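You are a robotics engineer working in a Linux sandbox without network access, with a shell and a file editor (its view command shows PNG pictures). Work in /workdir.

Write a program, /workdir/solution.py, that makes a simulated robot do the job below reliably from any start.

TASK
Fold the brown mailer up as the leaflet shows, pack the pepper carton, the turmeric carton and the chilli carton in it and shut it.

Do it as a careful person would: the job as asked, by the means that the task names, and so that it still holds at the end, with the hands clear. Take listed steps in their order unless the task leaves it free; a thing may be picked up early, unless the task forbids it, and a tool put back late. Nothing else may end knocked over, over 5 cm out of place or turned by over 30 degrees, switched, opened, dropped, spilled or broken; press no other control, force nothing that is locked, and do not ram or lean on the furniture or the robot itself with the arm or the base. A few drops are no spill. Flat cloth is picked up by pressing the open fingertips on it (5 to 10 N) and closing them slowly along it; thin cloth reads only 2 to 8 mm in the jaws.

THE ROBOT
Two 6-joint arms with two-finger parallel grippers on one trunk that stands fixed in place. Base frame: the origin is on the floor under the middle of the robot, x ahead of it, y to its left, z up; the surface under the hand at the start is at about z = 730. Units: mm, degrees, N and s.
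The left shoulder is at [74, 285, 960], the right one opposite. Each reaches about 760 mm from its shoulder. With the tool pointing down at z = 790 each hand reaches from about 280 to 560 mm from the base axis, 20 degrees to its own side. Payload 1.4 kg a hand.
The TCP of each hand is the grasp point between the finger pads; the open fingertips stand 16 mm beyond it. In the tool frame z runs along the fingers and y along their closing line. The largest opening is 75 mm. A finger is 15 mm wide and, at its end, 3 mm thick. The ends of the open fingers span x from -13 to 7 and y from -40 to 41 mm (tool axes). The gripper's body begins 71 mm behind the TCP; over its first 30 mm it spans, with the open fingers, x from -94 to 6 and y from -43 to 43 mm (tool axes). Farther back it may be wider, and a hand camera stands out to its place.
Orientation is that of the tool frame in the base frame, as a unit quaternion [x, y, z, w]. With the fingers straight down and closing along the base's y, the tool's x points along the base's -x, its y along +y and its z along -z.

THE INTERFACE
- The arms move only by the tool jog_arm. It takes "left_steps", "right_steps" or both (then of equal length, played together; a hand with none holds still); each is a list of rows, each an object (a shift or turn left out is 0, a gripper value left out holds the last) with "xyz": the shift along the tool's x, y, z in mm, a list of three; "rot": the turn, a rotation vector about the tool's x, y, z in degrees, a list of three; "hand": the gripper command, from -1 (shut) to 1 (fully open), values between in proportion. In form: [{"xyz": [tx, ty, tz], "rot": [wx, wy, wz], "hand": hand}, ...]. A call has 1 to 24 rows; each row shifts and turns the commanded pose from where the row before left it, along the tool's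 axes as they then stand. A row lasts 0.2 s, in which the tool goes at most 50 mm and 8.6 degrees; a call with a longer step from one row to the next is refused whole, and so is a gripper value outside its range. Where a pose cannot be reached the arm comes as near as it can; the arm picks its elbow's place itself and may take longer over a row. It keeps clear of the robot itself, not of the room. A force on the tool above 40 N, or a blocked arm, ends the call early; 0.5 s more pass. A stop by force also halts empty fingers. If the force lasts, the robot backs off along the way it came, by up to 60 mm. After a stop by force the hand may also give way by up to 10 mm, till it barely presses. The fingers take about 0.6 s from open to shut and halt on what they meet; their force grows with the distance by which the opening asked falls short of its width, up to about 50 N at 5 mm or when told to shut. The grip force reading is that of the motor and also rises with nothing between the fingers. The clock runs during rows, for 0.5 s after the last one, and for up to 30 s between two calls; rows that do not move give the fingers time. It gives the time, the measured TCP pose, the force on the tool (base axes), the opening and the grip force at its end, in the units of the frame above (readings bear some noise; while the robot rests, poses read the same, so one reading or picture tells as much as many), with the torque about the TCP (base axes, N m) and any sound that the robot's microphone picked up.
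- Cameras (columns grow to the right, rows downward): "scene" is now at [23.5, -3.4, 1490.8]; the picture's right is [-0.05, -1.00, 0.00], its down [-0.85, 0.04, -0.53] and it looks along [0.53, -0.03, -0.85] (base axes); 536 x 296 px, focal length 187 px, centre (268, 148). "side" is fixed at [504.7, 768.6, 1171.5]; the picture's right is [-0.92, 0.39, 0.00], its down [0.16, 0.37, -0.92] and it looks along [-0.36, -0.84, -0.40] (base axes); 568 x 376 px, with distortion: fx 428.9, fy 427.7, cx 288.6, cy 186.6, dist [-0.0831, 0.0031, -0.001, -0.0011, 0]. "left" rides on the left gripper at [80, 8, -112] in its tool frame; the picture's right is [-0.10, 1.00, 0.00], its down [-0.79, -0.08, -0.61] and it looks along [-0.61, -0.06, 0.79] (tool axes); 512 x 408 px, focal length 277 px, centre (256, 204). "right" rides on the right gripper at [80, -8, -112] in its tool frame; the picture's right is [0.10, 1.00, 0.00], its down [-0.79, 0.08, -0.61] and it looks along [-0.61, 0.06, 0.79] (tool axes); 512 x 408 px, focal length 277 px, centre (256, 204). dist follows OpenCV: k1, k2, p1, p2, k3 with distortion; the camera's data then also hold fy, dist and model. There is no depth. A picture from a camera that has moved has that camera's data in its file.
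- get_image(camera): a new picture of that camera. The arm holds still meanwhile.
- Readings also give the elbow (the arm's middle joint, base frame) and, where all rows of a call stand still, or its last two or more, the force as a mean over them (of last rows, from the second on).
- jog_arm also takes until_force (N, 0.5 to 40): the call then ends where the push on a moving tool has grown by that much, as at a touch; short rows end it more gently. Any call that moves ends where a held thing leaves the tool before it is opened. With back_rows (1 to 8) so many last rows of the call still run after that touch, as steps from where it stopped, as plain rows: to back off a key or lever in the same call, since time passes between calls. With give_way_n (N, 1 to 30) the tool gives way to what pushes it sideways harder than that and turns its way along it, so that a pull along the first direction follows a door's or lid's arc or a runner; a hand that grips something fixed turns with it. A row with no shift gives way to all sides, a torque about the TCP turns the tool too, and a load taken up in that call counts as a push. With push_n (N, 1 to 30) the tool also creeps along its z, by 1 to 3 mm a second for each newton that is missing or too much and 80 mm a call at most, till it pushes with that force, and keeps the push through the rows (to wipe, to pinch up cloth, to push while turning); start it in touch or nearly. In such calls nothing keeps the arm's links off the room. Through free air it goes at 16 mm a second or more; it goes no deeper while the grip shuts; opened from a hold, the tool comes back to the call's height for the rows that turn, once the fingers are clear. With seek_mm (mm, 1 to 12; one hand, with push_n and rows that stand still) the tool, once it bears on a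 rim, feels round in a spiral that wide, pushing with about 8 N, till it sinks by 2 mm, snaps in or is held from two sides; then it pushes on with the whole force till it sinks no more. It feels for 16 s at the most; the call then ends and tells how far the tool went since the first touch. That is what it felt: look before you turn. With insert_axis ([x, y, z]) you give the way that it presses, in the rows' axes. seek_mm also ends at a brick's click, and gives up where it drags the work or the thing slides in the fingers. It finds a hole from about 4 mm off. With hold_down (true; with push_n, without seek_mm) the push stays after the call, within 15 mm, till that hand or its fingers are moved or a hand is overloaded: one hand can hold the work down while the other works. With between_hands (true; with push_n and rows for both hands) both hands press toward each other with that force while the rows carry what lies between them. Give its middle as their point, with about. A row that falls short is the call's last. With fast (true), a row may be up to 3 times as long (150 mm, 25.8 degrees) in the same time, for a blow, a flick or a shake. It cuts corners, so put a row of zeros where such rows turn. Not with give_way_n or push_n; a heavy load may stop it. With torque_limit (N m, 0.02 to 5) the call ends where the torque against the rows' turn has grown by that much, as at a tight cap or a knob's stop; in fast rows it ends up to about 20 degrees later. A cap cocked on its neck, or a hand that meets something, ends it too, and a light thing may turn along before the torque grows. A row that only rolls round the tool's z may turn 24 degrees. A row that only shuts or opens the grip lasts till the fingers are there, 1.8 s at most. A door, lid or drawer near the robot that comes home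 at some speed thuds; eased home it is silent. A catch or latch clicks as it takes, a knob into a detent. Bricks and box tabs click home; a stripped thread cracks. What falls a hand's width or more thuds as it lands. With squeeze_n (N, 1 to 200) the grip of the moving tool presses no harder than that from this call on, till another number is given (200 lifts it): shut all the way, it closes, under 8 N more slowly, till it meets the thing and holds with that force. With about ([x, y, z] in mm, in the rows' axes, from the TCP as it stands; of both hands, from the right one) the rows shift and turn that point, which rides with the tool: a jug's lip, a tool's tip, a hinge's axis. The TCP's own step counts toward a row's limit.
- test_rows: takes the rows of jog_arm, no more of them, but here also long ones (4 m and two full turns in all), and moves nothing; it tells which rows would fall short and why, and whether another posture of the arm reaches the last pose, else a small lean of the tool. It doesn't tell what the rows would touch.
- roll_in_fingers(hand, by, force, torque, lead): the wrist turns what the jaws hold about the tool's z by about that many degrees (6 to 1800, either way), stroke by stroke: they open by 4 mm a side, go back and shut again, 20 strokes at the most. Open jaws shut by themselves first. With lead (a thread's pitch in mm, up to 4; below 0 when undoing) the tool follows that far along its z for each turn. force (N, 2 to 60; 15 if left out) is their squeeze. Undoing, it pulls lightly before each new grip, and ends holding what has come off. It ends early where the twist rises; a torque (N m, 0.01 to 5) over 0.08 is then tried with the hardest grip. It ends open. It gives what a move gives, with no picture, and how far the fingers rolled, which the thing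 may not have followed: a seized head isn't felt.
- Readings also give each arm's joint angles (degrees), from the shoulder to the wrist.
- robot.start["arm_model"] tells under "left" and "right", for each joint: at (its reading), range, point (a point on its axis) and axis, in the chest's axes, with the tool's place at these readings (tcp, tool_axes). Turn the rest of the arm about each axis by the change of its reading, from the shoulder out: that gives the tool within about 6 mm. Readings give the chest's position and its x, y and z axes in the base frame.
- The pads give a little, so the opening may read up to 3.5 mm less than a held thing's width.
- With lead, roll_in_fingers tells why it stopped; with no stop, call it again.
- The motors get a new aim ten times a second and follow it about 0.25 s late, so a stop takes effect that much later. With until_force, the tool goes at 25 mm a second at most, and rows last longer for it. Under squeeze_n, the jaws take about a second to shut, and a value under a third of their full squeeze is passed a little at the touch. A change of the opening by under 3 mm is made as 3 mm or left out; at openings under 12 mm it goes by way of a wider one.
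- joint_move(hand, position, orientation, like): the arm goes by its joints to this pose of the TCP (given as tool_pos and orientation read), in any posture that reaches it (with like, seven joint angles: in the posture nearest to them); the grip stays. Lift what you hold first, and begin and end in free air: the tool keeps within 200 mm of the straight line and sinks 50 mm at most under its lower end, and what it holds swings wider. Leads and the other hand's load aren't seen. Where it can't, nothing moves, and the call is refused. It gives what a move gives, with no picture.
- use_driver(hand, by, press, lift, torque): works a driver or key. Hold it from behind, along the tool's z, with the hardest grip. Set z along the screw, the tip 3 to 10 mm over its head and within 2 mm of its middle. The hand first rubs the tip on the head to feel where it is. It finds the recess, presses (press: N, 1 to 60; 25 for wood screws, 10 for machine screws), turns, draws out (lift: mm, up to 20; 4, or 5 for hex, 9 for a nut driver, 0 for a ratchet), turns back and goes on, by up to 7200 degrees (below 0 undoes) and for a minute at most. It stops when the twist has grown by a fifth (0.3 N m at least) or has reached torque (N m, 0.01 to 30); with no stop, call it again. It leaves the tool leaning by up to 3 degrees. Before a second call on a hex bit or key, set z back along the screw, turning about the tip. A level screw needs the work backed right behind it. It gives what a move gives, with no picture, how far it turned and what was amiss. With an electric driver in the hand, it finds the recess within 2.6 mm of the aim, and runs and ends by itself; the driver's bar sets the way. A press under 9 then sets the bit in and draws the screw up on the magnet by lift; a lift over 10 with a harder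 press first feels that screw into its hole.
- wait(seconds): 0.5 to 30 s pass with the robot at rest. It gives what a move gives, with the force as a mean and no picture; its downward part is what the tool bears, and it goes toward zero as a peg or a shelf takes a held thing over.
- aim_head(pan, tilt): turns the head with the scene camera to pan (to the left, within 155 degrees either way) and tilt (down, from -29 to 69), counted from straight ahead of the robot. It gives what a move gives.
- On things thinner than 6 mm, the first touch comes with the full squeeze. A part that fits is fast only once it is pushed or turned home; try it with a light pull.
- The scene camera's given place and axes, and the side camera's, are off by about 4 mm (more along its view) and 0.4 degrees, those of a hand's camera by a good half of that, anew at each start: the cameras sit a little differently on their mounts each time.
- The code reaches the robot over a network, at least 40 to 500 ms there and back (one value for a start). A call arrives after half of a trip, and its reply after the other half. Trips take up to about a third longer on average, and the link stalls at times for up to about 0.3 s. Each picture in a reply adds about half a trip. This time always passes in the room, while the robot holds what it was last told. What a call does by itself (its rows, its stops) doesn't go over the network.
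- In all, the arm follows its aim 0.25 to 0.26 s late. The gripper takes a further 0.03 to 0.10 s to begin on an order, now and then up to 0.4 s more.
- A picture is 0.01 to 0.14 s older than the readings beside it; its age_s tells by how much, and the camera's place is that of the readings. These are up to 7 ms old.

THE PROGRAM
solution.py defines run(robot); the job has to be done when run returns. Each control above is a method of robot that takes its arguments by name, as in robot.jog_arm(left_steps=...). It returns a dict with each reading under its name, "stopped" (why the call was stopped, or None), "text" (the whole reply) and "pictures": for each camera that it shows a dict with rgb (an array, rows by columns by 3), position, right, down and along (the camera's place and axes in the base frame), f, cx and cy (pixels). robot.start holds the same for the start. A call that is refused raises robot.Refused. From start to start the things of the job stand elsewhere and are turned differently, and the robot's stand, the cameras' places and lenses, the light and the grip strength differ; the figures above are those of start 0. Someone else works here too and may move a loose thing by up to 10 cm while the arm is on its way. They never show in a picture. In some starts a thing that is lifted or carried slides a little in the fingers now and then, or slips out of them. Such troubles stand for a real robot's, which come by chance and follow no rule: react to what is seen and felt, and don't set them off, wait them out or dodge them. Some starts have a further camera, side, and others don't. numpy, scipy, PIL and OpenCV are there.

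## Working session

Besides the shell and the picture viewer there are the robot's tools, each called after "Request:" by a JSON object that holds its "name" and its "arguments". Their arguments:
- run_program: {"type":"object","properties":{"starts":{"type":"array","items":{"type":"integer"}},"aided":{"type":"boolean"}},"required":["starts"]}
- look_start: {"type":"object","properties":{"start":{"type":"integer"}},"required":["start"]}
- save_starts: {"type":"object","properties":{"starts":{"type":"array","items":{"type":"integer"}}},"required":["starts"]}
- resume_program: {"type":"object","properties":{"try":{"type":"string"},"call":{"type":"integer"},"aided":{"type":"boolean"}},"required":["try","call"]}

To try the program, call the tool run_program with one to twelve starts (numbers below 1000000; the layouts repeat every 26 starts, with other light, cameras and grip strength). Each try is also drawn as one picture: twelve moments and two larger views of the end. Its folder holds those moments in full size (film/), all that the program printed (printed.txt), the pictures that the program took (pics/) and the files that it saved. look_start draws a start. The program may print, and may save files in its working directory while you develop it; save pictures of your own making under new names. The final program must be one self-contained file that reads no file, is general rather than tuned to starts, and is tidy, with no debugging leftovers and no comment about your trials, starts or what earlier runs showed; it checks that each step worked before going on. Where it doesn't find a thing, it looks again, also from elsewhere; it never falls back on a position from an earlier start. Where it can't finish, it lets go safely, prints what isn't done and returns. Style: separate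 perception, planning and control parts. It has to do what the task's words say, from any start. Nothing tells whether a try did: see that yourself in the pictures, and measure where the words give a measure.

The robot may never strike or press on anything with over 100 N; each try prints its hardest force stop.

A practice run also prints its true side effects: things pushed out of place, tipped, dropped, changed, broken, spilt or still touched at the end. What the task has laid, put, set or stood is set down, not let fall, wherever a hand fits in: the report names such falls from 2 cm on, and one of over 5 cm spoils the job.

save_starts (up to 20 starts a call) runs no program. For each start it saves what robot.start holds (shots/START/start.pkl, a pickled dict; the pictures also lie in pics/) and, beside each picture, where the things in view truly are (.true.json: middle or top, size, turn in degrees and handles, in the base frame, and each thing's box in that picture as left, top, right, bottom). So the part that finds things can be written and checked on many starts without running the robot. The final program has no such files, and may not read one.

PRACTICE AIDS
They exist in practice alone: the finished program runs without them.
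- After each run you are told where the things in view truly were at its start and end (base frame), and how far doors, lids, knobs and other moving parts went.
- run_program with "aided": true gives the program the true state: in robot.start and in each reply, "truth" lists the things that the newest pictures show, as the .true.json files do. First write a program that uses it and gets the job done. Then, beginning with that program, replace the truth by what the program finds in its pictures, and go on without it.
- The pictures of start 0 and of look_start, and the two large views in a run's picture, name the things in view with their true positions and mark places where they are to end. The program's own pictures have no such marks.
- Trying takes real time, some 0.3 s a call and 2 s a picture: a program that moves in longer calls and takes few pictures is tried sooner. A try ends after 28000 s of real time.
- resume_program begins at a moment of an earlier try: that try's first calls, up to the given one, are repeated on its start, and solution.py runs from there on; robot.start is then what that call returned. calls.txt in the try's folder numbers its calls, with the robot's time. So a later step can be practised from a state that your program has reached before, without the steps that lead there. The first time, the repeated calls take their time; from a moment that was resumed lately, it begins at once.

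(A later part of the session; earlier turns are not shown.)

```bash
cd /workdir; cat src/arms.py src/world.py
```

```text
RIGHT, LEFT = 1, -1
TIP = np.array([0.0, 0.0, 16.0])


class Trouble(Exception):
    """A step that cannot be carried on as planned."""


@dataclass
class Aim:
    """Where a point of the hand shall be, how the hand is turned and opened, and how hard it pushes there."""
    point: np.ndarray
    R: np.ndarray
    tip: np.ndarray = field(default_factory=TIP.copy)
    force: np.ndarray = field(default_factory=lambda: np.zeros(3))
    opening: float = 0.0

    def pose(self):
        return pose(self.R, self.point - self.R @ self.tip)

    def moved(self, shift):
        return replace(self, point=self.point + shift, force=np.zeros(3))

    def towards(self, goal, t):
        mix = lambda a, b: a + (b - a) * t
        return Aim(mix(self.point, goal.point), self.R @ from_rotvec(t * rotvec(self.R.T @ goal.R)),
                   mix(self.tip, goal.tip), mix(self.force, goal.force), mix(self.opening, goal.opening))


class Arm:
    """One arm: its geometry as calibrated, and what it was last told."""
    STIFFNESS = np.array([280.0, 280.0, 280.0, 22.0, 20.0, 15.0])

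    def __init__(self, side, start):
        self.side = side
        self.name = 'right' if side == RIGHT else 'left'
        self.kin = Kinematics(start['arm_model'][self.name], np.array(start['chest position']))
        self.shape = ArmShape(self.kin, side)
        self.mount, self.offsets = np.eye(4), np.zeros(6)
        self.read(start)
        self.sent_opening = self.width
        self.forget()

    def read(self, reply):
        n = self.name
        self.reading = pose(Rot.from_quat(reply[n + '_orientation']).as_matrix(), reply[n + '_tool_pos'])
        self.width = reply[n + '_gripper_width']
        self.force = np.array(reply.get(n + '_mean force', reply[n + '_contact_force']))

    def forget(self):
        """Take the measured pose for the commanded one."""
        self.command = self.reading.copy()
        self.rest_at(self.joints(), self.sent_opening)

    def rest_at(self, q, opening):
        T = self.pose_at(q)
        self.aim = Aim(apply(T, TIP), T[:3, :3], opening=opening)

    def joints(self):
        return self.kin.ik(self.reading)

    def pose_at(self, q):
        return self.mount @ self.kin.fk(q + self.offsets)

    def where(self, tip=None):
        """Where a point of the hand is by the readings."""
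        return apply(self.pose_at(self.joints()), self.aim.tip if tip is None else tip)

    def solve(self, aim):
        """The joint command for an aim, its push included, or None out of reach."""
        q = self.kin.ik(inv(self.mount) @ aim.pose())
        if q is None:
            return None
        if aim.force.any():
            q = q + np.degrees(self.kin.torques(q, apply(inv(self.mount), aim.point), aim.force) / self.STIFFNESS)
        return q - self.offsets

    def margin(self, aim):
        return self.kin.margin(self.solve(aim))

    def solids(self, q, opening):
        return self.shape.solids(q + self.offsets, opening, self.mount)


class Driver:
    """Turns aims and joint paths into the robot's rows."""
    ROWS, ROW_MM, ROW_DEG = 24, 48.0, 8.3

    def __init__(self, robot):
        self.robot = robot
        self.arms = {side: Arm(side, robot.start) for side in (RIGHT, LEFT)}
        self.heard = ''

    def note(self, reply):
        for arm in self.arms.values():
            arm.read(reply)
        self.reply = reply
        self.heard += str(reply.get('heard') or '')

    def sounds(self):
        """What was heard since this was last asked."""
        heard, self.heard = self.heard, ''
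        return heard

    def move(self, ways, speed=60.0, rest=0):
        """Each hand goes through its aims on straight lines; the hands pass aims of the same number together."""
        ways = {s: w if isinstance(w, list) else [w] for s, w in ways.items()}
        count = max(map(len, ways.values()))
        ways = {s: [self.arms[s].aim] + w + w[-1:] * (count - len(w)) for s, w in ways.items()}
        paths = {s: [] for s in ways}
        for k in range(count):
            rows = max(self.rows_between(w[k], w[k + 1], speed) for w in ways.values())
            for s, w in ways.items():
                for t in np.arange(1, rows + 1) / rows:
                    aim = w[k].towards(w[k + 1], t)
                    q = self.arms[s].solve(aim)
                    if self.arms[s].kin.margin(q) < 0:
                        raise Trouble(f'the {self.arms[s].name} hand does not reach {aim.point.round()}')
                    paths[s].append((q, aim.opening))
        self.play(paths, rest)
        for s, w in ways.items():
            self.arms[s].aim = w[-1]

    @staticmethod
    def rows_between(a, b, speed):
        way = np.linalg.norm(b.point - a.point) + np.linalg.norm(b.force - a.force) + abs(b.opening - a.opening) / 3
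        return max(1, int(np.ceil(max(way / (0.2 * speed), np.linalg.norm(rotvec(a.R.T @ b.R)) / 6.0) - 1e-6)))

    def play(self, paths, rest=0):
        """Runs lists of (joint angles, opening), one entry a row or more where the step is too long."""
        count = max(map(len, paths.values())) + rest
        paths = {s: p + p[-1:] * (count - len(p)) for s, p in paths.items()}
        rows = {s: [] for s in paths}
        for k in range(count):
            poses = {s: self.arms[s].kin.fk(p[k][0]) for s, p in paths.items()}
            steps = {s: inv(self.arms[s].command) @ T for s, T in poses.items()}
            parts = 1 + int(max(max(np.linalg.norm(D[:3, 3]) / self.ROW_MM, np.linalg.norm(rotvec(D[:3, :3])) / self.ROW_DEG)
                                for D in steps.values()))
            for s, D in steps.items():
                rows[s] += self.split(self.arms[s], D, parts, paths[s][k][1], paths[s][-1][1])
                self.arms[s].command = poses[s]
        total = len(next(iter(rows.values())))
        size = int(np.ceil(total / np.ceil(total / self.ROWS)))
        for k in range(0, total, size):
            self.note(self.robot.jog_arm(**{self.arms[s].name + '_steps': r[k:k + size] for s, r in rows.items()}))
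            hitch = self.reply['stopped'] or next((key for key in self.reply if 'out of reach' in key), None)
            if hitch:
                for s in rows:
                    self.arms[s].sent_opening = self.arms[s].width
                    self.arms[s].forget()
                raise Trouble(hitch)

    @staticmethod
    def split(arm, D, parts, opening, last_opening):
        turn = rotvec(D[:3, :3]) / parts
        rows = [{'xyz': (from_rotvec(turn * k).T @ D[:3, 3] / parts).round(4).tolist(), 'rot': turn.round(5).tolist()}
                for k in range(parts)]
        change = abs(opening - arm.sent_opening)
        if change >= 3 or (change > 0.5 and opening == last_opening):
            rows[0]['hand'] = float(np.clip(opening / 37.5 - 1, -1, 1))
            arm.sent_opening = opening
        return rows

    def wait(self, seconds):
        self.note(self.robot.wait(seconds=seconds))


def panel_points(step=9.0):
    """Points spread over each panel and along its rim."""
    out = {}
    for name, (_, _, _, outline) in PANELS.items():
        rim = [a + (b - a) * t for a, b in zip(outline, np.roll(outline, -1, 0))
               for t in np.arange(0, 1, step / max(step, np.linalg.norm(b - a)))]
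        lo, hi = outline.min(0), outline.max(0)
        contour = outline[:, :2].astype(np.float32)
        grid = [(u, v, 0.0) for u in np.arange(lo[0], hi[0], 1.6 * step) for v in np.arange(lo[1], hi[1], 1.6 * step)
                if cv2.pointPolygonTest(contour, (float(u), float(v)), True) > 4]
        out[name] = np.array(rim + grid)
    return out


PANEL_POINTS = panel_points()
LOWEST = 'the lowest corner of the fingertips'
BOARD = np.array([900.0, 360.0])
CARTON = np.array([40.0, 62.0, 17.0])


class World:
    """What is known of the things on the board."""

    def __init__(self):
        self.board_z = 740.0
        self.board = pose(rot(Z, -45), [449, 53, 740])
        self.mailer = None
        self.angles = {name: 0.0 for name in PANELS if name != 'base'}
        self.cartons = {}

    def board_margin(self, points):
        """How far inside the board's edge these points are."""
        return (BOARD / 2 - np.abs((points - self.board[:2, 3]) @ self.board[:2, :2])).min(-1)

    def obstacles(self, angles=None, but=()):
        """Points on all that stands above the board, with some creases at other angles and some panels left out."""
        points = [np.zeros((0, 3))]
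        if self.mailer is not None:
            frames = panel_frames({**self.angles, **(angles or {})})
            points += [apply(self.mailer @ frames[name], p) for name, p in PANEL_POINTS.items() if name not in but]
        top = np.array([(u, v, 0.5) for u in (-0.5, 0, 0.5) for v in (-0.5, -0.17, 0.17, 0.5)]) * CARTON
        points += [apply(T, top) for name, T in self.cartons.items() if name not in but]
        points = np.concatenate(points)
        return points[points[:, 2] > self.board_z + 4]


class Hand:
    """Aims of one hand, given in a frame and written for the right hand: the left one's are mirrored in u."""

    def __init__(self, frame, side, lean=(0, 0), camera=-45.0, tip=TIP, opening=0.0):
        self.frame, self.side = frame, side
        self.usual = dict(lean=lean, camera=camera, tip=tip, opening=opening)

    def __call__(self, u, v, z, force=(0, 0, 0), **changes):
        style = {**self.usual, **changes}
        (lean_u, lean_v), s = style['lean'], self.side
        camera = style['camera'] if s == RIGHT else 180 - style['camera']
        R = from_rotvec([-lean_v, s * lean_u, 0]) @ rot(Z, camera) @ np.diag([1.0, -1.0, -1.0])
        if style['tip'] is LOWEST:
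            tip = TIP + np.clip(-8 * R[2], -1, 1) * [7, 3 + style['opening'] / 2, 0]
        else:
            tip = np.array(style['tip'], float) * [1, s, 1]
        F = self.frame[:3, :3]
        return Aim(apply(self.frame, [s * u, v, z]), F @ R, tip, F @ (np.array(force, float) * [s, 1, 1]), float(style['opening']))

    def local(self, point):
        return apply(inv(self.frame), point) * [self.side, 1, 1]
```

```bash
cd /workdir; cat src/route.py src/stage.py src/x_dev.py src/x_steps.py src/x_run.py tools/x.sh
```

```text
class Router:
    """Finds ways through free air, past the things on the board and the other arm."""
    ROOM = 14.0

    def __init__(self, arms, world):
        self.arms, self.world = arms, world

    def clearance(self, solids, things, other):
        """How far an arm is from the board and the things on it, and from the rest of the robot."""
        points, radii = solids.beads()
        room = min((points[:, 2] - radii).min() - self.world.board_z, solids.distances(things).min(initial=99))
        return np.array([room, min((part.distances(points) - radii).min() for part in (PLATFORM, other)) - 6])

    def steps(self, arm, stations):
        """Joint angles and openings along straight lines in joint space, a row apart."""
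        path = []
        for (q0, w0), (q1, w1) in zip(stations, stations[1:]):
            poses = [arm.kin.fk(q0 + (q1 - q0) * t) for t in np.linspace(0, 1, 5)]
            D = [inv(a) @ b for a, b in zip(poses, poses[1:])]
            rows = max(max(np.linalg.norm(d[:3, 3]) / 36, np.linalg.norm(rotvec(d[:3, :3])) / 8.0) for d in D) * 4
            rows = max(1, int(np.ceil(max(rows, np.abs(q1 - q0).max() / 12, abs(w1 - w0) / 25))))
            path += [(q0 + (q1 - q0) * t, w0 + (w1 - w0) * t) for t in np.arange(1, rows + 1) / rows]
        return path

    def candidates(self, arm, goal):
        start = arm.aim.moved(np.zeros(3))
        for height in (0, 45, 80, 125, 175, 235):
            for aside in (0, 70, 150):
                vias = []
                for aim in (start, goal):
                    lift = max(0.0, self.world.board_z + height - aim.point[2])
                    vias.append([aim.moved(lift * Z), aim.moved(lift * Z - arm.side * aside * Y)][:2 if aside else 1])
                stations = [(arm.solve(a), a.opening) for a in [start] + vias[0] + vias[1][::-1] + [goal]]
                stations = stations[:1] + [s for s in stations[1:-1] if arm.kin.margin(s[0]) > 1] + stations[-1:]
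                stations = [s for k, s in enumerate(stations) if k == 0 or np.abs(s[0] - stations[k - 1][0]).max() > 0.01 or s[1] != stations[k - 1][1]]
                yield self.steps(arm, stations) or stations

    def way(self, side, goal, other_aim):
        """The shortest free path of one arm to an aim, and how far its clearance falls short."""
        arm, mate = self.arms[side], self.arms[-side]
        if arm.margin(goal) < 0:
            raise Trouble(f'the {arm.name} hand does not reach {goal.point.round()}')
        things, other = self.world.obstacles(), mate.solids(mate.solve(other_aim), other_aim.opening)
        gap = lambda q, w: self.clearance(arm.solids(q, w), things, other)
        first = (arm.solve(arm.aim.moved(np.zeros(3))), arm.aim.opening)
        last = (arm.solve(goal), goal.opening)
        ends = [(first[0], gap(*first)), (last[0], np.maximum(gap(*last), [-99, 8]))]
        needed = lambda q: np.minimum(self.ROOM, np.minimum(*[g - 1 + 0.5 * np.abs(q - end).max() for end, g in ends]))
        best = None
        for path in sorted(self.candidates(arm, goal), key=len):
            short = 0.0
            for (q0, w0), (q1, w1) in zip([first] + path, path):
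                short = max([short] + [max(needed(q) - gap(q, max(w0, w1))) for q in ((q0 + q1) / 2, q1)])
                if best and short >= best[1]:
                    break
            if best is None or short < best[1]:
                best = (path, short)
            if short <= 0:
                break
        return best

    def together(self, paths):
        """Whether both arms keep apart when they run their paths at once."""
        at = lambda s, k: self.arms[s].solids(*paths[s][min(k, len(paths[s]) - 1)])
        gaps = []
        for k in range(max(map(len, paths.values()))):
            points, radii = at(LEFT, k).beads()
            gaps.append((at(RIGHT, k).distances(points) - radii).min())
        return min(gaps) > min(30.0, gaps[0] - 1, gaps[-1] - 1)

    def plan(self, goals):
        """A list of moves, each with the paths of one arm or both."""
        if len(goals) == 1:
            (side, goal), = goals.items()
            options = [{side: self.way(side, goal, self.arms[-side].aim)}]
        else:
            options = []
            for s in goals:
                options.append({s: self.way(s, goals[s], self.arms[-s].aim), -s: self.way(-s, goals[-s], goals[s])})
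                if max(short for _, short in options[-1].values()) <= 0:
                    break
        worst = lambda option: max(short for _, short in option.values())
        option = min(options, key=worst)
        if worst(option) > self.ROOM - 4:
            raise Trouble(f'no free way ({worst(option):.0f} mm short)')
        paths = {s: path for s, (path, _) in option.items()}
        return [paths] if len(paths) == 2 and self.together(paths) else [{s: p} for s, p in paths.items()]


@dataclass
class Key:
    """An aim of the working hand, and the crease angles to expect when it is there."""
    aim: Aim
    angles: dict = field(default_factory=dict)


def climb(score, start, steps, rounds=3):
    """Pattern search for the highest score."""
    best, value, steps = np.array(start, float), score(start), np.array(steps, float)
    for _ in range(rounds):
        better = True
        while better:
            better = False
            for move in np.concatenate([np.diag(steps), -np.diag(steps)]):
                if move.any() and (trial := score(best + move)) > value + 0.05:
                    best, value, better = best + move, trial, True
        steps /= 2
    return best, value


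class Stager:
    """Picks how the hands lean and turn, so that they keep clear of the mailer, the robot and each other."""
    AMPLE = 18.0
    TIPS = 6

    def __init__(self, arms, world):
        self.arms, self.world = arms, world

    def room(self, side, aim, points, radii=0.0, free=0):
        """The least clearance of an arm at an aim; the first `free` solids of its fingers may touch the points."""
        arm = self.arms[side]
        q = arm.solve(replace(aim, force=np.zeros(3)))
        margin = arm.kin.margin(q)
        if margin < -20:
            return margin
        solids = arm.solids(q, aim.opening)
        beads, sizes = solids.beads()
        floor = (beads[:, 2] - sizes)[solids.owner >= self.TIPS].min() - self.world.board_z + 4
        gaps = [1.5 * margin, floor, (PLATFORM.distances(beads) - sizes).min() - 8]
        if len(points):
            each = (solids.distances(points) - radii).min(1)
            each[:self.TIPS] += 5
            gaps.append(each[free:].min())
        return min(gaps)

    def swept(self, side, keys):
        """Points and radii that cover a working hand and the mailer during a stroke."""
        arm, angles, parts = self.arms[side], {}, []
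        for key in keys:
            angles.update(key.angles)
            beads, sizes = arm.solids(arm.solve(key.aim), key.aim.opening).beads()
            points = self.world.obstacles(angles)
            parts += [np.column_stack([beads, sizes + 6]), np.column_stack([points, np.ones(len(points))])]
        cloud = np.concatenate(parts)
        _, first = np.unique((cloud / 8).round(), axis=0, return_index=True)
        return cloud[first, :3], cloud[first, 3]

    def holder(self, side, keys, spot, reach):
        """A hand, with its place, that presses the card down within `reach` of a spot while the other one works."""
        points, radii = self.swept(-side, keys)

        def hand(x):
            return Hand(self.world.mailer, side, x[2:4], x[4], LOWEST)

        def score(x):
            if (np.abs(x[:2] - np.array(spot)) > reach).any() or np.hypot(*x[2:4]) > 46:
                return -999.0
            aim = hand(x)(x[0], x[1], 1)
            room = min(self.room(side, aim, points, radii), 2 * self.arms[side].margin(aim.moved(-30 * aim.R[:, 2])))
            return min(room, self.AMPLE) + 0.05 * min(room, 40) - 0.04 * np.hypot(*x[2:4]) - 0.02 * np.abs(x[:2] - spot).sum()

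        seeds = [np.array([*spot, *lean, camera]) for lean in ((10, -10), (35, -15), (38, 5), (15, -35), (25, 20))
                 for camera in range(-150, 61, 35)]
        seeds = sorted(seeds, key=score)[-3:]
        x, value = max((climb(score, seed, [8, 8, 8, 8, 16]) for seed in seeds), key=lambda found: found[1])
        if value < 2:
            raise Trouble('no room to hold the mailer down')
        self.chosen = x, value
        return hand(x), x[:2]


import pickle
np.set_printoptions(suppress=True, precision=1, linewidth=160)
CAL = {LEFT: ([-0.13, 0.64, -0.32, 2.27, 0.74, -3.17], [0.35, -0.25, 0.13], [10.4, -2.19, 1.8]),
       RIGHT: ([-0.37, 2.29, -0.03, 1.31, -3.17, -2.6], [-0.01, -2.23, -0.36], [5.12, -7.22, -1.0])}
TRUE_NAMES = {'front wall': 'front', 'back wall': 'back', 'lid': 'lid', 'tuck flap': 'tuck', 'lid flap': 'tuck', 'tuck': 'tuck'}
for _s in ('left', 'right'):
    for _a, _b in (('front ear', 'fear'), ('back ear', 'bear'), ('lid wing', 'wing'), ('outer wall', 'outer'), ('wall top', 'top'), ('inner wall', 'inner')):
        TRUE_NAMES[f'{_s} {_a}'] = _b + _s[0].upper()


class Spy:
    """Wraps the robot: logs calls and keeps the newest truth."""
    def __init__(self, robot):
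        self.robot, self.start, self.Refused = robot, robot.start, robot.Refused
        self.things, self.log, self.last = {}, [], robot.start
        self.see(robot.start)

    def see(self, r):
        for t in r.get('truth') or []:
            self.things[t['name']] = t
        self.fresh = {t['name'] for t in r.get('truth') or []}

    def __getattr__(self, name):
        def call(**k):
            r = getattr(self.robot, name)(**k)
            self.see(r)
            if 'time' in r: self.last = r
            snd = [l for l in r['text'].split('\n') if any(w in l.lower() for w in ('sound', 'hear', 'microphone', 'click'))]
            if snd: print('   SOUND', snd)
            self.log.append(dict(call=name, args=k, reply={a: b for a, b in r.items() if a != 'text'}))
            return r
        return call

    def angles(self):
        return {TRUE_NAMES.get(n[13:], n[13:]): t['now'] for n, t in self.things.items() if 'now' in t}

    def mailer(self):
        t = self.things['brown mailer']
        return pose(rot(Z, t['yaw']), [t['centre'][0], t['centre'][1], 741.0])


class DevBase:
    def __init__(self, robot):
        self.spy = Spy(robot)
        self.mock = type(robot).__name__ == 'Mock'
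        self.driver = Driver(self.spy)
        self.arms = self.driver.arms
        self.world = World()
        self.router = Router(self.arms, self.world)
        self.stager = Stager(self.arms, self.world)
        self.shown = {}
        for s, arm in self.arms.items():
            arm.offsets = np.array(CAL[s][0])
            arm.mount = pose(np.eye(3), arm.kin.base) @ pose(from_rotvec(CAL[s][1]), CAL[s][2]) @ pose(np.eye(3), -arm.kin.base)
            arm.forget()
        if self.mock:
            robot.attach(self)
        self.look(first=True)

    def look(self, first=False, cam=None):
        if self.mock and not first:
            return
        if cam:
            self.spy.get_image(camera=cam)
        self.world.mailer = self.spy.mailer()
        self.world.angles.update({n: a for n, a in self.spy.angles().items() if first or any(TRUE_NAMES.get(f[13:]) == n for f in self.spy.fresh)})
        for n, t in self.spy.things.items():
            if n.endswith('carton'):
                self.world.cartons[n.split()[0]] = pose(rot(Z, t['yaw']), t['centre'])

    def shot(self, cam='side'):
        self.spy.get_image(camera=cam)
        if not self.mock and any(abs(a - self.shown.get(n, 0)) > 0.6 for n, a in self.spy.angles().items()):
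            self.say('  seen')

    def say(self, tag, hand=None):
        if self.mock:
            return self.spy.robot.mark(tag)
        ang = {n: a for n, a in self.spy.angles().items() if abs(a - self.shown.get(n, 0)) > 0.6}
        self.shown.update(ang)
        t = self.spy.things['brown mailer']
        s = f"#{len(self.spy.log)} {self.spy.last['time']:.0f}s {tag} M{t['centre'][0]:.0f},{t['centre'][1]:.0f},{t['yaw']:.0f}" + (f" tilt{t['tilt']}" if t['tilt'] else '')
        s += ' ' + ' '.join(f'{n}={a:.0f}' for n, a in ang.items())
        for h in ([] if hand is None else hand if isinstance(hand, list) else [hand]):
            arm = self.arms[h.side]
            s += f" |{arm.name[0]} {h.local(arm.where())} F{(h.frame[:3, :3].T @ arm.force * [h.side, 1, 1]).round(0)}"
        print(s)

    def save(self):
        pickle.dump({'log': self.spy.log, 'start': self.spy.start}, open('log.pkl', 'wb'))

    def reach(self, goals):
        for paths in self.router.plan(goals):
            self.driver.play(paths)
            for s in paths:
                self.arms[s].aim = goals[s]

    def move(self, *a, **k):
        self.driver.move(*a, **k)


STEPS = [('drag', lambda j: j.drag((378, 8), -90)), ('front', Job.fold_front), ('back', Job.fold_back),
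         ('earsL', lambda j: j.fold_ears(LEFT)), ('earsR', lambda j: j.fold_ears(RIGHT)),
         ('sideR', lambda j: j.roll_side(RIGHT)), ('sideL', lambda j: j.roll_side(LEFT)),
         ('pepper', lambda j: j.pack(LEFT, 'pepper', -48)), ('turmeric', lambda j: j.pack(RIGHT, 'turmeric', 48)),
         ('chilli', lambda j: j.pack(RIGHT, 'chilli', 0)), ('end', lambda j: j.take_lid(LEFT)), ('wingR', lambda j: j.fold_wing(RIGHT)), ('wingL', lambda j: j.fold_wing(LEFT)),
         ('close', lambda j: j.close_lid(RIGHT)), ('done', None)]


def checkpoint(job, name):
    if not job.mock:
        state = dict(arms={s: (a.command, a.aim.__dict__, a.sent_opening, a.mount, a.offsets) for s, a in job.arms.items()}, world=job.world.__dict__,
                     things=job.spy.things, calls=job.before + len(job.spy.log), model=job.spy.start['arm_model'])
        pickle.dump(state, open(f'cp_{name}.pkl', 'wb'))
        print('== checkpoint', name, state['calls'])


def run(robot):
    state = pickle.loads(bytes.fromhex(RESUME)) if RESUME else None
    if state:
        robot.start.setdefault('arm_model', state['model'])
        robot.start['truth'] = list(state['things'].values())
    job = Job(robot)
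    job.before = 0
    if state:
        job.before = state['calls']
        job.world.__dict__.update(state['world'])
        for s, (command, aim, opening, mount, offsets) in state['arms'].items():
            a = job.arms[s]
            a.command, a.aim, a.sent_opening, a.mount, a.offsets = command, Aim(**aim), opening, mount, offsets
            if job.mock:
                robot.T[a.name], robot.w[a.name] = command, opening
    names = [n for n, _ in STEPS]
    try:
        for name, step in STEPS[names.index(FIRST) if FIRST else 0:names.index(LAST) + 1 if LAST else None]:
            checkpoint(job, name)
            if job.mock: print('==', name)
            step(job)
        checkpoint(job, names[names.index(LAST) + 1] if LAST and LAST != names[-1] else 'end')
    except Trouble as t:
        print('TROUBLE', t)
        job.say('trouble')
    job.shot()
    job.save()
#!/bin/bash
# x.sh FIRST LAST [run number to resume from]
cd /workdir
python3 - "$@" > /tmp/x_head.py <<'P'
import sys,glob,pickle
first,last=[a if a!='-' else '' for a in sys.argv[1:3]]
res=''
if len(sys.argv)>3:
    f=glob.glob(f'/workdir/runs/{int(sys.argv[3]):03d}_*/cp_{first}.pkl')[0]; res=open(f,'rb').read().hex()
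    print('resume',f.split('/')[3],'call',pickle.load(open(f,'rb'))['calls'],file=sys.stderr)
print(f'\nFIRST,LAST,RESUME={first!r},{last!r},{res!r}')
P
tools/mk.sh src/x_dev.py src/x_ops.py src/x_steps.py /tmp/x_head.py src/x_run.py
```

```bash
cd /workdir; cat src/x_ops.py
```

```text
def polar(hand, hinge, out):
    """Aims about a level crease: radius, fold angle and the push that the crease needs."""
    hinge, out = np.array([*hinge, 0.0]), np.array([*out, 0.0])

    def at(radius, angle, push=0.0, **style):
        c, s = np.cos(np.radians(angle)), np.sin(np.radians(angle))
        return hand(*(hinge + radius * (c * out + s * Z)), force=push * (c * Z - s * out), **style)
    return at


class Job(DevBase):
    def hand(self, side, **style):
        return Hand(self.world.mailer, side, **style)

    def stroke(self, side, keys, speed=60.0, rest=0, tag=None):
        if self.mock:
            for k, key in enumerate(keys):
                self.move({side: key.aim}, speed=speed)
                self.world.angles.update(key.angles)
                self.spy.robot.t -= 0.9 * (k > 0)
                self.say(f'{tag}.{k}')
            return
        self.move({side: [key.aim for key in keys]}, speed=speed, rest=rest)
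        for key in keys:
            self.world.angles.update(key.angles)
        self.say(tag, self.hand(side))

    def press(self, hand, u, v, others=None, force=15.0):
        """One hand presses the card down, while the other may go to its place."""
        press = hand(u, v, 1, force=(0, 0, -force), tip=LOWEST)
        self.reach({hand.side: press.moved(-20 * press.R[:, 2]), **(others or {})})
        self.move({hand.side: [press.moved(-3 * press.R[:, 2]), press]}, speed=45)
        self.say('hold', hand)

    def withdraw(self, side, way=25):
        arm = self.arms[side]
        back = -arm.aim.R[:, 2]
        aims = [arm.aim.moved(part * way * unit(d)) for part in (1, 0.6, 0.3) for d in (back, back + Z, Z)]
        self.move({side: next((aim for aim in aims if arm.margin(aim) > 1), aims[-1])}, speed=120)

    def touch(self, side, aim):
        """Sets a fingertip down on what is under an aim, and tells how far from there it came to rest."""
        self.move({side: [aim.moved(5 * Z), aim.moved(-9 * Z)]}, speed=40, rest=1)
        self.say('touch', self.hand(side))
        return self.arms[side].where()[2] - aim.point[2]

    def drag(self, centre, yaw):
        M = self.world.mailer
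        turn = wrap(yaw - np.degrees(np.arctan2(M[1, 0], M[0, 0])))
        shift = np.array([*centre, M[2, 3]]) - M[:3, 3]
        frames = [pose(rot(Z, turn * t) @ M[:3, :3], M[:3, 3] + shift * t) for t in np.linspace(0, 1.2, 7)]
        at = lambda F, s, z, **k: Hand(F, s, camera=-70, lean=(0, -6), tip=(7, 0, 16))(108, 0, z, **k)
        self.reach({s: at(M, s, 22) for s in self.arms})
        ways = {}
        for s in self.arms:
            ways[s] = [at(M, s, 3), at(M, s, 1, force=(0, 0, -8))]
            for F0, F1 in zip(frames, frames[1:]):
                aim = at(F1, s, 1, force=(0, 0, -8))
                ways[s].append(replace(aim, force=aim.force + 3 * unit(aim.point - at(F0, s, 1).point)))
        self.move(ways, speed=40, rest=2)
        self.say('dragged', [Hand(frames[-1], s) for s in self.arms])
        self.move({s: at(frames[-1], s, 25) for s in self.arms})
        self.world.mailer = pose(rot(Z, yaw), [*centre, 741])
        self.look()

    def fold_front(self):
        hand = self.hand(RIGHT, lean=(5, -16), camera=0, tip=(2, 0, 16))
        at = polar(hand, (70, -46), (0, -1))
        fold = lambda a, r=39: Key(at(r, a), {'front': a})
        keys = [Key(hand(70, -114, 18)), Key(hand(70, -112, -9)), Key(hand(70, -87, -8)), fold(10), fold(32)]
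        keys += [fold(a) for a in (55, 75, 95, 115, 135, 148, 158)]
        self.press(self.hand(LEFT, lean=(30, 15), camera=-44), -10, 24, {RIGHT: keys[0].aim})
        self.stroke(RIGHT, keys[1:3], speed=40, tag='under')
        self.stroke(RIGHT, keys[3:6], speed=40, tag='lift')
        self.stroke(RIGHT, keys[6:], rest=1, tag='over')
        self.shot('side')
        self.stroke(RIGHT, [fold(140), fold(115), fold(90), Key(at(45, 60), {'front': 88})], speed=100, tag='free')
        self.withdraw(LEFT, 60)
        self.shot('right'); self.shot('left')
        self.look()

    def pinch(self, side, u, others=None, lean=15):
        """Takes the standing front wall between the fingers, and gives aims that roll the mailer to raise its far side."""
        hand = self.hand(side, lean=(lean, 0), camera=0, tip=(0, 0, 0))
        edge = apply(self.world.mailer, [side * 85, 0, 0])

        def grip(roll=0.0, lift=0.0, height=36, opening=0.0):
            aim, T = hand(u, -46, height, opening=opening), turn_about(edge, self.world.mailer[:3, 1], side * roll)
            return replace(aim, point=apply(T, aim.point) + lift * Z, R=T[:3, :3] @ aim.R)

        self.reach({side: grip(height=80, opening=36), **(others or {})})
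        self.move({side: [grip(opening=36), grip()]}, rest=2)
        self.say('pinched', hand)
        return grip

    def fold_back(self):
        hand = self.hand(RIGHT, lean=(54, -4), camera=-90, tip=(4, 0, 16))
        at = polar(hand, (52, 46), (0, 1))
        key = lambda point, lean, back, lid, wing: Key(hand(*point, lean=lean), {'back': back, 'lid': lid, 'wingR': wing})
        grip = self.pinch(LEFT, 40, {RIGHT: hand(142, 150, 22)})
        self.move({LEFT: grip(10, 2), RIGHT: hand(138, 150, 7)})
        self.move({RIGHT: hand(100, 150, 6)}, speed=60)
        self.move({LEFT: [grip(), grip(opening=30), grip(height=80, opening=30)]})
        self.say('under', hand)
        self.press(self.hand(LEFT, lean=(40, -6), camera=-140), 66, -8)
        self.stroke(RIGHT, [key((78, 149, 12), (54, -4), 12, 5, 28), key((54, 143, 28), (54, -2), 25, 8, 44), key((52, 128, 56), (53, 2), 38, 12, 40)], speed=60, tag='b40')
        self.shot('side')
        if not self.mock and self.spy.angles()['back'] < 15:
            raise Trouble('not under')
        fold = lambda r, a, push, lean, back, lid: Key(at(r, a, push, lean=lean), {'back': back, 'lid': lid})
        rise = [key((52, 104, 76), (52, 6), 52, 16, 28), fold(78, 66, 2, (50, 10), 62, 12), fold(76, 85, 2.2, (46, 12), 80, 14), fold(75, 105, 2.5, (40, 10), 100, 10)]
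        self.stroke(RIGHT, rise + [fold(74, 114, 2.5, (36, 8), 110, 6)], speed=70, tag='b110')
        self.stroke(RIGHT, [fold(76, 85, 0, (46, 12), 80, 0), fold(78, 62, 0, (50, 10), 62, 0), key((52, 110, 50), (52, 6), 58, 0, 25)], speed=120, tag='rest')
        flap = self.hand(LEFT, lean=(40, -8), camera=-140)
        self.move({LEFT: [flap(78, -14, 14, tip=LOWEST), flap(130, -10, 12, tip=LOWEST), flap(130, -10, 1, force=(0, 0, -15), tip=LOWEST)]}, speed=70)
        self.say('flap', flap)
        self.stroke(RIGHT, rise[1:] + [fold(72, 125, 3, (30, 6), 120, 8)], speed=80, tag='b120')
        self.stroke(RIGHT, [fold(60, 143, 4, (20, 3), 140, 6), fold(48, 156, 6, (14, 0), 152, 0), fold(46, 164, 8, (12, 0), 158, -5)], speed=40, rest=1, tag='b157')
        self.shot('side')
        self.stroke(RIGHT, [fold(48, 140, 0, (24, 5), 135, 0), fold(46, 110, 0, (42, 10), 108, 0), fold(44, 85, 0, (48, 14), 85, 0), fold(44, 60, 0, (48, 14), 80, 0),
                            Key(hand(135, 78, 45, lean=(48, 14)))], speed=100, tag='free')
        self.withdraw(LEFT, 50)
        self.shot('side')
        self.look()

    def hold_wall(self, side, others=None):
        """Pinches the front wall, sets the mailer on its work place and holds it down there."""
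        grip = lambda frame, z, **k: Hand(frame, side, lean=(36, 0), camera=0, tip=(0, 0, 0))(56, -46, z, **k)
        above = grip(self.world.mailer, 38, opening=40)
        self.reach({side: above.moved(-50 * above.R[:, 2]), **(others or {})})
        self.move({side: [above, grip(self.world.mailer, 38)]}, rest=2)
        self.world.mailer = pose(rot(Z, -90), [378, 8, 741])
        self.move({side: [grip(self.world.mailer, 38), grip(self.world.mailer, 38, force=(0, 0, -8))]}, speed=40)
        self.world.angles['front'] = 90
        self.say('wall', self.hand(side))
        self.look()

    def let_go(self, side, aside=0.0):
        loose = replace(self.arms[side].aim.moved(0 * Z), opening=30.0)
        clear = loose.moved(-45 * loose.R[:, 2])
        self.move({side: [replace(loose, opening=0.0), loose, clear, clear.moved(10 * Z + aside * side * self.world.mailer[:3, 0])]}, speed=100)

    def ear_keys(self, side, wall):
        """A fingertip's way round an ear's crease. The back wall gives as its ear is pressed onto it."""
        ear, s = wall[0] + 'ear' + SUFFIX[side], 1 if wall == 'back' else -1
        hand, rest = self.hand(side), self.world.angles[wall]
        table = {'front': [(-45, 0, 34, (28, -3), 0), (0, 0, 36, (32, -3), 0), (45, 0, 38, (38, 0), 0), (90, 0, 40, (38, 0), 0),
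                           (130, 0, 41, (34, 0), -10), (168, 0, 39, (32, 0), -20)],
                 'back': [(-48, 0, 29, (42, 8), -90), (0, 2, 29, (44, 4), -90), (45, 10, 29, (50, -14), -92), (90, 2, 29, (44, -38), -96),
                          (125, -10, 29, (8, -46), -96), (158, -22, 29, (6, -46), -96)]}[wall]
        keys = []
        for angle, give, radius, lean, camera in table:
            frame = panel_frames({wall: rest + give, wall[0] + 'earR': angle})[wall[0] + 'earR']
            point = apply(frame, [83 + radius, s * (70 if wall == 'back' else 73), -4])
            keys.append(Key(hand(*point, force=frame[:3, 2] * max(angle, 0) / 70, lean=lean, camera=camera), {wall: rest + give, ear: max(angle, 0)}))
        return keys

    def fold_ears(self, side):
        if self.arms[side].aim.force.any():
            self.let_go(side)
        self.hold_wall(-side)
        for wall in ('back', 'front'):
            keys, rest = self.ear_keys(side, wall), self.world.angles[wall]
            first = keys[0].aim
            self.reach({side: first.moved(-35 * first.R[:, 2])})
            self.stroke(side, keys[:4], speed=70, tag=wall + 'ear90')
            self.stroke(side, keys[4:], speed=70, rest=1, tag=wall + 'ear')
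            self.shot('side')
            ear = wall[0] + 'ear' + SUFFIX[side]
            out = keys[4].aim
            self.stroke(side, [keys[4], Key(out.moved(-60 * out.R[:, 2]), {wall: rest, ear: 85})], speed=100, tag='free')
        self.look()

    def roll_keys(self, side):
        """The inner finger's way as it rolls a side wall up and over, with the outer finger behind the wall at the end."""
        hand, S = self.hand(side, camera=-90), SUFFIX[side]

        def key(outer, over, lean, opening=0.0, at=178):
            frame = panel_frames({'outerR': outer, 'topR': over / 2, 'innerR': over / 2})['innerR']
            aim = hand(*apply(frame, [at, -6, -2]), force=frame[:3, 2] * min(over, 80) / 35, lean=lean, opening=opening, tip=(0, opening / 2 + 1, 16))
            return Key(aim, {'outer' + S: outer, 'top' + S: over / 2, 'inner' + S: over / 2})

        return [key(8, 6, (45, -10)), key(22, 20, (45, -14)), key(45, 41, (42, -20)), key(68, 60, (34, -26), 20), key(85, 80, (24, -28), 50),
                key(86, 110, (20, -28), 50), Key(hand(79, -6, 27, lean=(10, -28), opening=26), {'top' + S: 70, 'inner' + S: 70}),
                Key(hand(83, -6, 22, lean=(0, -28)), {'outer' + S: 90, 'top' + S: 90, 'inner' + S: 90})]

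    def rolled(self, aim, side, roll):
        """An aim that rides with the mailer as this is tipped over its bottom edge on one side."""
        T = turn_about(apply(self.world.mailer, [side * 85, 0, 0]), self.world.mailer[:3, 1], side * roll)
        return replace(aim, point=apply(T, aim.point) + 1.5 * Z, R=T[:3, :3] @ aim.R, force=np.zeros(3))

    def roll_side(self, side):
        hand, held = self.hand(side, camera=-90, lean=(45, -10)), self.arms[-side].aim
        keys = self.roll_keys(side)
        self.reach({side: hand(228, -10, 24)})
        self.move({side: hand(214, -10, 7), -side: self.rolled(held, -side, 8)}, speed=50)
        self.move({side: hand(180, -8, 7)}, speed=60)
        self.move({side: [keys[0].aim, keys[1].aim], -side: [held.moved(0 * Z), held]}, speed=50)
        self.say('under', hand)
        self.stroke(side, keys[2:6], speed=70, tag='s110')
        self.world.angles.update(keys[-1].angles)
        hand = self.hand(side, camera=-90, lean=(0, -28))
        self.move({side: [keys[6].aim, hand(81, -6, 26, opening=22), hand(83, -6, 26)]}, speed=40, rest=3)
        self.say(f'shut {self.arms[side].width}', hand)
        self.let_go(-side, aside=50)
        for tilt in (13, 18, 23, 28):
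            self.move({side: hand(83, -6, 26, lean=(-tilt, -28), force=(2, 0, -10))}, speed=60, rest=1)
            self.say(f'tilt {tilt} {self.arms[side].width}', hand)
            if 'click' in self.driver.sounds():
                break
        else:
            if not self.mock: raise Trouble('no click')
        self.move({side: [hand(81, -6, 26, lean=(-tilt, -28), opening=27), hand(83, -6, 26, opening=27)]}, speed=100)
        if side == RIGHT:
            self.move({side: [hand(83, -6, 26), hand(83, -6, 26, force=(0, 0, -5))]}, speed=60)
        else:
            self.withdraw(side, 50)
        self.shot('side')

    def carton_grip(self, side, name, u):
        """A hold on a carton across its width, and the same hold with the carton in its place in the mailer."""
        place = self.world.mailer @ pose(rot(Y, -np.sign(u) * 11), [u, 4, 10.5 + 4 * abs(np.sign(u))])
        things, options = self.world.obstacles(but=[name]), []
        for lean in (22, 27, 33):
            for half in (0, 180):
                aims = [Hand(frame, side, lean=(0, -lean), camera=-90, opening=opening)(0, -3, -2)
                        for frame, opening in ((self.world.cartons[name] @ pose(rot(Z, half)), 66), (place, 30))]
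                room = min(self.stager.room(side, aims[0].moved(z * Z), things) for z in (0, 45))
                options.append((min(room, 12) - 0.1 * abs(lean - 25), aims))
        room, aims = max(options, key=lambda option: option[0])
        return aims if room > 4 else None

    def free_spot(self, side, name):
        """A place on the board to which a carton can be drawn straight, and where the hand can take it however it lies."""
        start, base = self.world.cartons[name][:2, 3], self.arms[side].kin.base[:2]
        spots = np.stack(np.meshgrid(np.arange(320, 600, 10.0), np.arange(-420, 421, 10.0)), -1).reshape(-1, 2)
        things = cKDTree(self.world.obstacles(but=[name])[:, :2])
        lines = start + (spots - start)[:, None] * np.linspace(0.2, 1, 9)[:, None]
        room = np.min([spots[:, 0] - 320, 515 - np.linalg.norm(spots - base, axis=1), self.world.board_margin(spots) - 38,
                       things.query(spots)[0] - 70, things.query(lines)[0].min(1) - min(45, things.query(start)[0] - 5)], axis=0)
        length = np.linalg.norm(spots - start, axis=1)
        return spots[np.argmax(np.minimum(room, 25) - 0.04 * length - 99 * (length < 30))]

    def pull_carton(self, side, name, goal):
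        """Draws a carton over the board with a fingertip on its top."""
        arm, top = self.arms[side], self.world.board_z + CARTON[2]
        ends, things = np.array([[*self.world.cartons[name][:2, 3], top], [*goal, top]]), self.world.obstacles(but=[name])

        def finger(point, lean, camera):
            out = point - arm.kin.base
            hand = Hand(pose(rot(Z, np.degrees(np.arctan2(out[1], out[0])) - 90), point), side, lean, camera, LOWEST)
            room = min(self.stager.room(side, hand(0, 0, z), things) for z in (-6, 30))
            return min(room, 14) - 0.05 * np.hypot(*lean) - 0.02 * abs(camera + 90), hand

        leans = [(u, v) for u in (0, -25, 25) for v in range(-60, 41, 10)]
        pairs = [[max((finger(end, lean, camera) for lean in leans), key=lambda f: f[0]) for end in ends] for camera in (-90, -30, -150, 10)]
        (room, first), (_, last) = max(pairs, key=lambda pair: min(pair[0][0], pair[1][0]))
        print('pull', ends, room, first.usual, last.usual)
        press = -6 * Z + 2 * unit(ends[1] - ends[0])
        self.reach({side: first(0, 0, 25)})
        self.move({side: [first(0, 0, 3), first(0, 0, 0, force=(0, 0, -6))]}, speed=40)
        self.move({side: replace(last(0, 0, 0), force=press)}, speed=90, rest=1)
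        self.move({side: last(0, 0, 30)}, speed=120)
        self.world.cartons[name][:2, 3] = goal
        self.look(cam=arm.name)
        self.say(f'pulled {self.world.cartons[name][:3, 3]} {rotvec(self.world.cartons[name][:3, :3])}')

    def pack(self, side, name, u):
        arm = self.arms[side]
        if arm.aim.force.any():
            self.let_go(side)
        self.reach({-side: self.rest(-side)})
        while not self.carton_grip(side, name, u):
            self.pull_carton(side, name, self.free_spot(side, name))
        take, put = self.carton_grip(side, name, u)
        self.reach({side: take.moved(45 * Z)})
        self.look(cam=arm.name)
        take, put = self.carton_grip(side, name, u)
        self.move({side: [take.moved(20 * Z), take, replace(take, opening=30.0)]}, rest=2)
        self.say(f'took {arm.width}')
        del self.world.cartons[name]
        self.move({side: replace(take.moved(60 * Z), opening=30.0)}, speed=120)
        self.reach({side: put.moved(75 * Z)})
        self.say(f'over {arm.width}')
        self.shot(arm.name)
        self.move({side: [put.moved(15 * Z), put.moved(-2 * Z)]}, speed=60, rest=1)
        self.say('down', self.hand(side))
        self.move({side: [replace(put.moved(-2 * Z), opening=47.0)]}, rest=2)
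        self.move({side: replace(put.moved(-70 * put.R[:, 2]), opening=47.0)}, speed=80)
        self.shot(arm.name)
        self.look()
        if not self.mock:
            T = inv(self.world.mailer) @ self.world.cartons[name]
            print(name, T[:3, 3], rotvec(T[:3, :3]))
        self.world.cartons.pop(name, None)

    def lid_frame(self, back, slope):
        """The frame of the lid's crease: u along it, z along the lid and v out of its outer face."""
        back = np.radians(back)
        return self.world.mailer @ pose(rot(X, slope - 90), [0, 46 + 52 * np.cos(back), 52 * np.sin(back)])

    def lid_grip(self, side, back, slope):
        return Hand(self.lid_frame(back, slope), side, lean=(70, 0), camera=0)(59, 0, 29)

    def take_lid(self, side):
        self.hold_wall(-side)
        back, slope = self.world.angles['back'], self.world.angles['back'] + self.world.angles['lid']
        grip = replace(self.lid_grip(side, back, slope), R=self.lid_grip(side, back, max(slope, 72)).R, opening=60.0)
        self.reach({side: grip.moved(-90 * grip.R[:, 2])})
        self.move({side: grip}, speed=90)
        self.move({side: [replace(self.lid_grip(side, 68, 78), opening=12.0), self.lid_grip(side, 88, 94)]}, speed=50, rest=2)
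        self.world.angles.update(back=88, lid=10)
        self.say(f'lid held {self.arms[side].width}', self.hand(side))
        for push in (0, 3, 6, 10):
            self.move({side: replace(self.lid_grip(side, 90, 92), force=-push * self.world.mailer[:3, 1])}, rest=1)
            self.shot('side')
            self.say(f'push {push}', self.hand(side))
        self.move({side: self.lid_grip(side, 88, 94)})
        self.let_go(-side)
        self.shot('side')

    def fold_wing(self, side):
        hand, wing = Hand(self.lid_frame(88, 94), side, lean=(70, 0), camera=0), 'wing' + SUFFIX[side]

        def key(angle, radius, opening):
            c, s = np.cos(np.radians(angle)), np.sin(np.radians(angle))
            push = max(angle, 0) / 55 * (opening > 30)
            return Key(hand(77 + radius * c + 2 * s, 2 * c - radius * s, 44 - max(angle - 90, 0) / 7, force=(-push * s, -push * c, 0),
                            tip=(0, opening / 2 + 1, 16), opening=opening), {wing: max(angle, 0)})

        keys = [key(-40, 32, 50), key(0, 32, 50), key(45, 32, 52), key(90, 32, 56), key(125, 31, 52), key(150, 27, 34), key(165, 22, 16)]
        first = keys[0].aim
        if self.arms[side].aim.opening == 0 and self.world.angles[wing] < 40 and self.arms[side].aim.point[2] > 800 and self.gripping(side):
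            self.release_lid(side, 88, 94)
        self.reach({side: first.moved(-30 * first.R[:, 2])})
        self.stroke(side, keys[:4], speed=70, tag='w90')
        if side == RIGHT:
            for hold in (0, 2, 8):
                self.stroke(side, [key(135, 31, 50)], speed=70, tag='w135')
                if hold: self.driver.wait(hold)
                self.shot('left')
                self.stroke(side, [key(90, 32, 56), key(50, 34, 56)], speed=120, tag='back')
                self.shot('left')
                self.stroke(side, [key(90, 32, 56)], speed=120, tag='back')
        self.stroke(side, keys[4:] + [Key(self.lid_grip(side, 88, 94), {wing: 180})], speed=50, rest=2, tag='w180')
        print('width', self.arms[side].width)
        self.shot('side')

    def gripping(self, side):
        return np.linalg.norm(self.arms[side].aim.point - self.lid_grip(side, 88, 94).point) < 1

    def release_lid(self, side, back, slope):
        hand = Hand(self.lid_frame(back, slope), side, lean=(70, 0), camera=0)
        wide = hand(59, 2, 29, tip=(0, -28, 16), opening=56)
        self.move({side: [hand(59, 0, 29), wide, wide.moved(-45 * wide.R[:, 2] + 4 * hand.frame[:3, 1]), wide.moved(-75 * wide.R[:, 2] + 8 * hand.frame[:3, 1])]}, speed=70)
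        wing = 'wing' + SUFFIX[side]
        self.world.angles[wing] = min(self.world.angles[wing], 94)
        self.say('released')

    def corner(self, side, slope, tuck, opening, lean, push=0.0, radius=33, back=90, inward=0.0):
        """The front finger on the tuck's outer face, with the other finger behind the lid."""
        lid = self.lid_frame(back, slope)
        c, s = np.cos(np.radians(tuck)), np.sin(np.radians(tuck))
        point = apply(lid, [0, 2 * c - radius * s, 90 - inward + radius * c + 2 * s])
        hand = Hand(pose(self.world.mailer[:3, :3] @ rot(X, lean), point), side, lean=(25, 0), camera=0, opening=opening, tip=(7, opening / 2 + 1, 16))
        return Key(replace(hand(12, 0, 0), force=-push * lid[:3, :3] @ [0, c, s]), {'back': back, 'lid': slope - back, 'tuck': max(tuck, 0)})

    def close_lid(self, side):
        self.release_lid(side, 88, 94)
        self.shot('side')
        first = self.corner(side, 94, -35, 44, 0, back=88).aim
        self.move({-side: self.lid_grip(-side, 90, 118)})
        self.world.angles.update(back=90, lid=28)
        first = self.corner(side, 118, -35, 44, 0).aim
        self.reach({side: first})
        keys = [self.corner(side, 118, tuck, opening, 0, push) for tuck, opening, push in ((0, 44, 0), (35, 44, 2), (65, 44, 3), (95, 44, 4.5), (112, 42, 5))]
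        self.stroke(side, keys, speed=60, tag='t118')
        self.shot('side')
        self.stroke(side, [self.corner(side, 118, 113, 36, 0, 0)], rest=2, tag='wedge')
        self.shot('side')
        self.release_lid(-side, 90, 118)
        self.shot('side'); self.shot(self.arms[-side].name)
        self.stroke(side, [self.corner(side, slope, 113, 36, lean, inward=2) for slope, lean in ((132, 12), (144, 22))], speed=40, tag='entry')
        self.shot('side'); self.shot(self.arms[-side].name)
        self.stroke(side, [self.corner(side, 157, 113, 36, 30, inward=2)], speed=40, tag='in')
        self.shot('side'); self.shot(self.arms[-side].name)

        def top(slope, opening, lean, force=0.0):
            hand = Hand(pose(self.world.mailer[:3, :3] @ rot(X, lean), apply(self.lid_frame(90, slope), [0, 1.5, 58])), side, lean=(25, 0), camera=0,
                        opening=opening, tip=(7, -opening / 2 - 1, 16))
            return Key(replace(hand(12, 0, 0), force=-force * Z), {'lid': slope - 90, 'tuck': 120 - (slope - 157) * 30 / 23})

        self.stroke(side, [top(159, 36, 10, 2), top(165, 50, 0, 2)], speed=40, tag='down15')
        self.shot('side'); self.shot(self.arms[-side].name)
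        self.stroke(side, [top(180, 50, -5, 6)], speed=40, rest=2, tag='shut')
        self.shot('side'); self.shot(self.arms[-side].name)
        self.withdraw(side, 60)
        self.driver.wait(1)
        self.shot('side'); self.shot('left'); self.shot('right')

    def rest(self, side):
        return self.hand(side, lean=(25, -10), camera=-60, opening=60)(190, -30, 130)


SUFFIX = {RIGHT: 'R', LEFT: 'L'}
```

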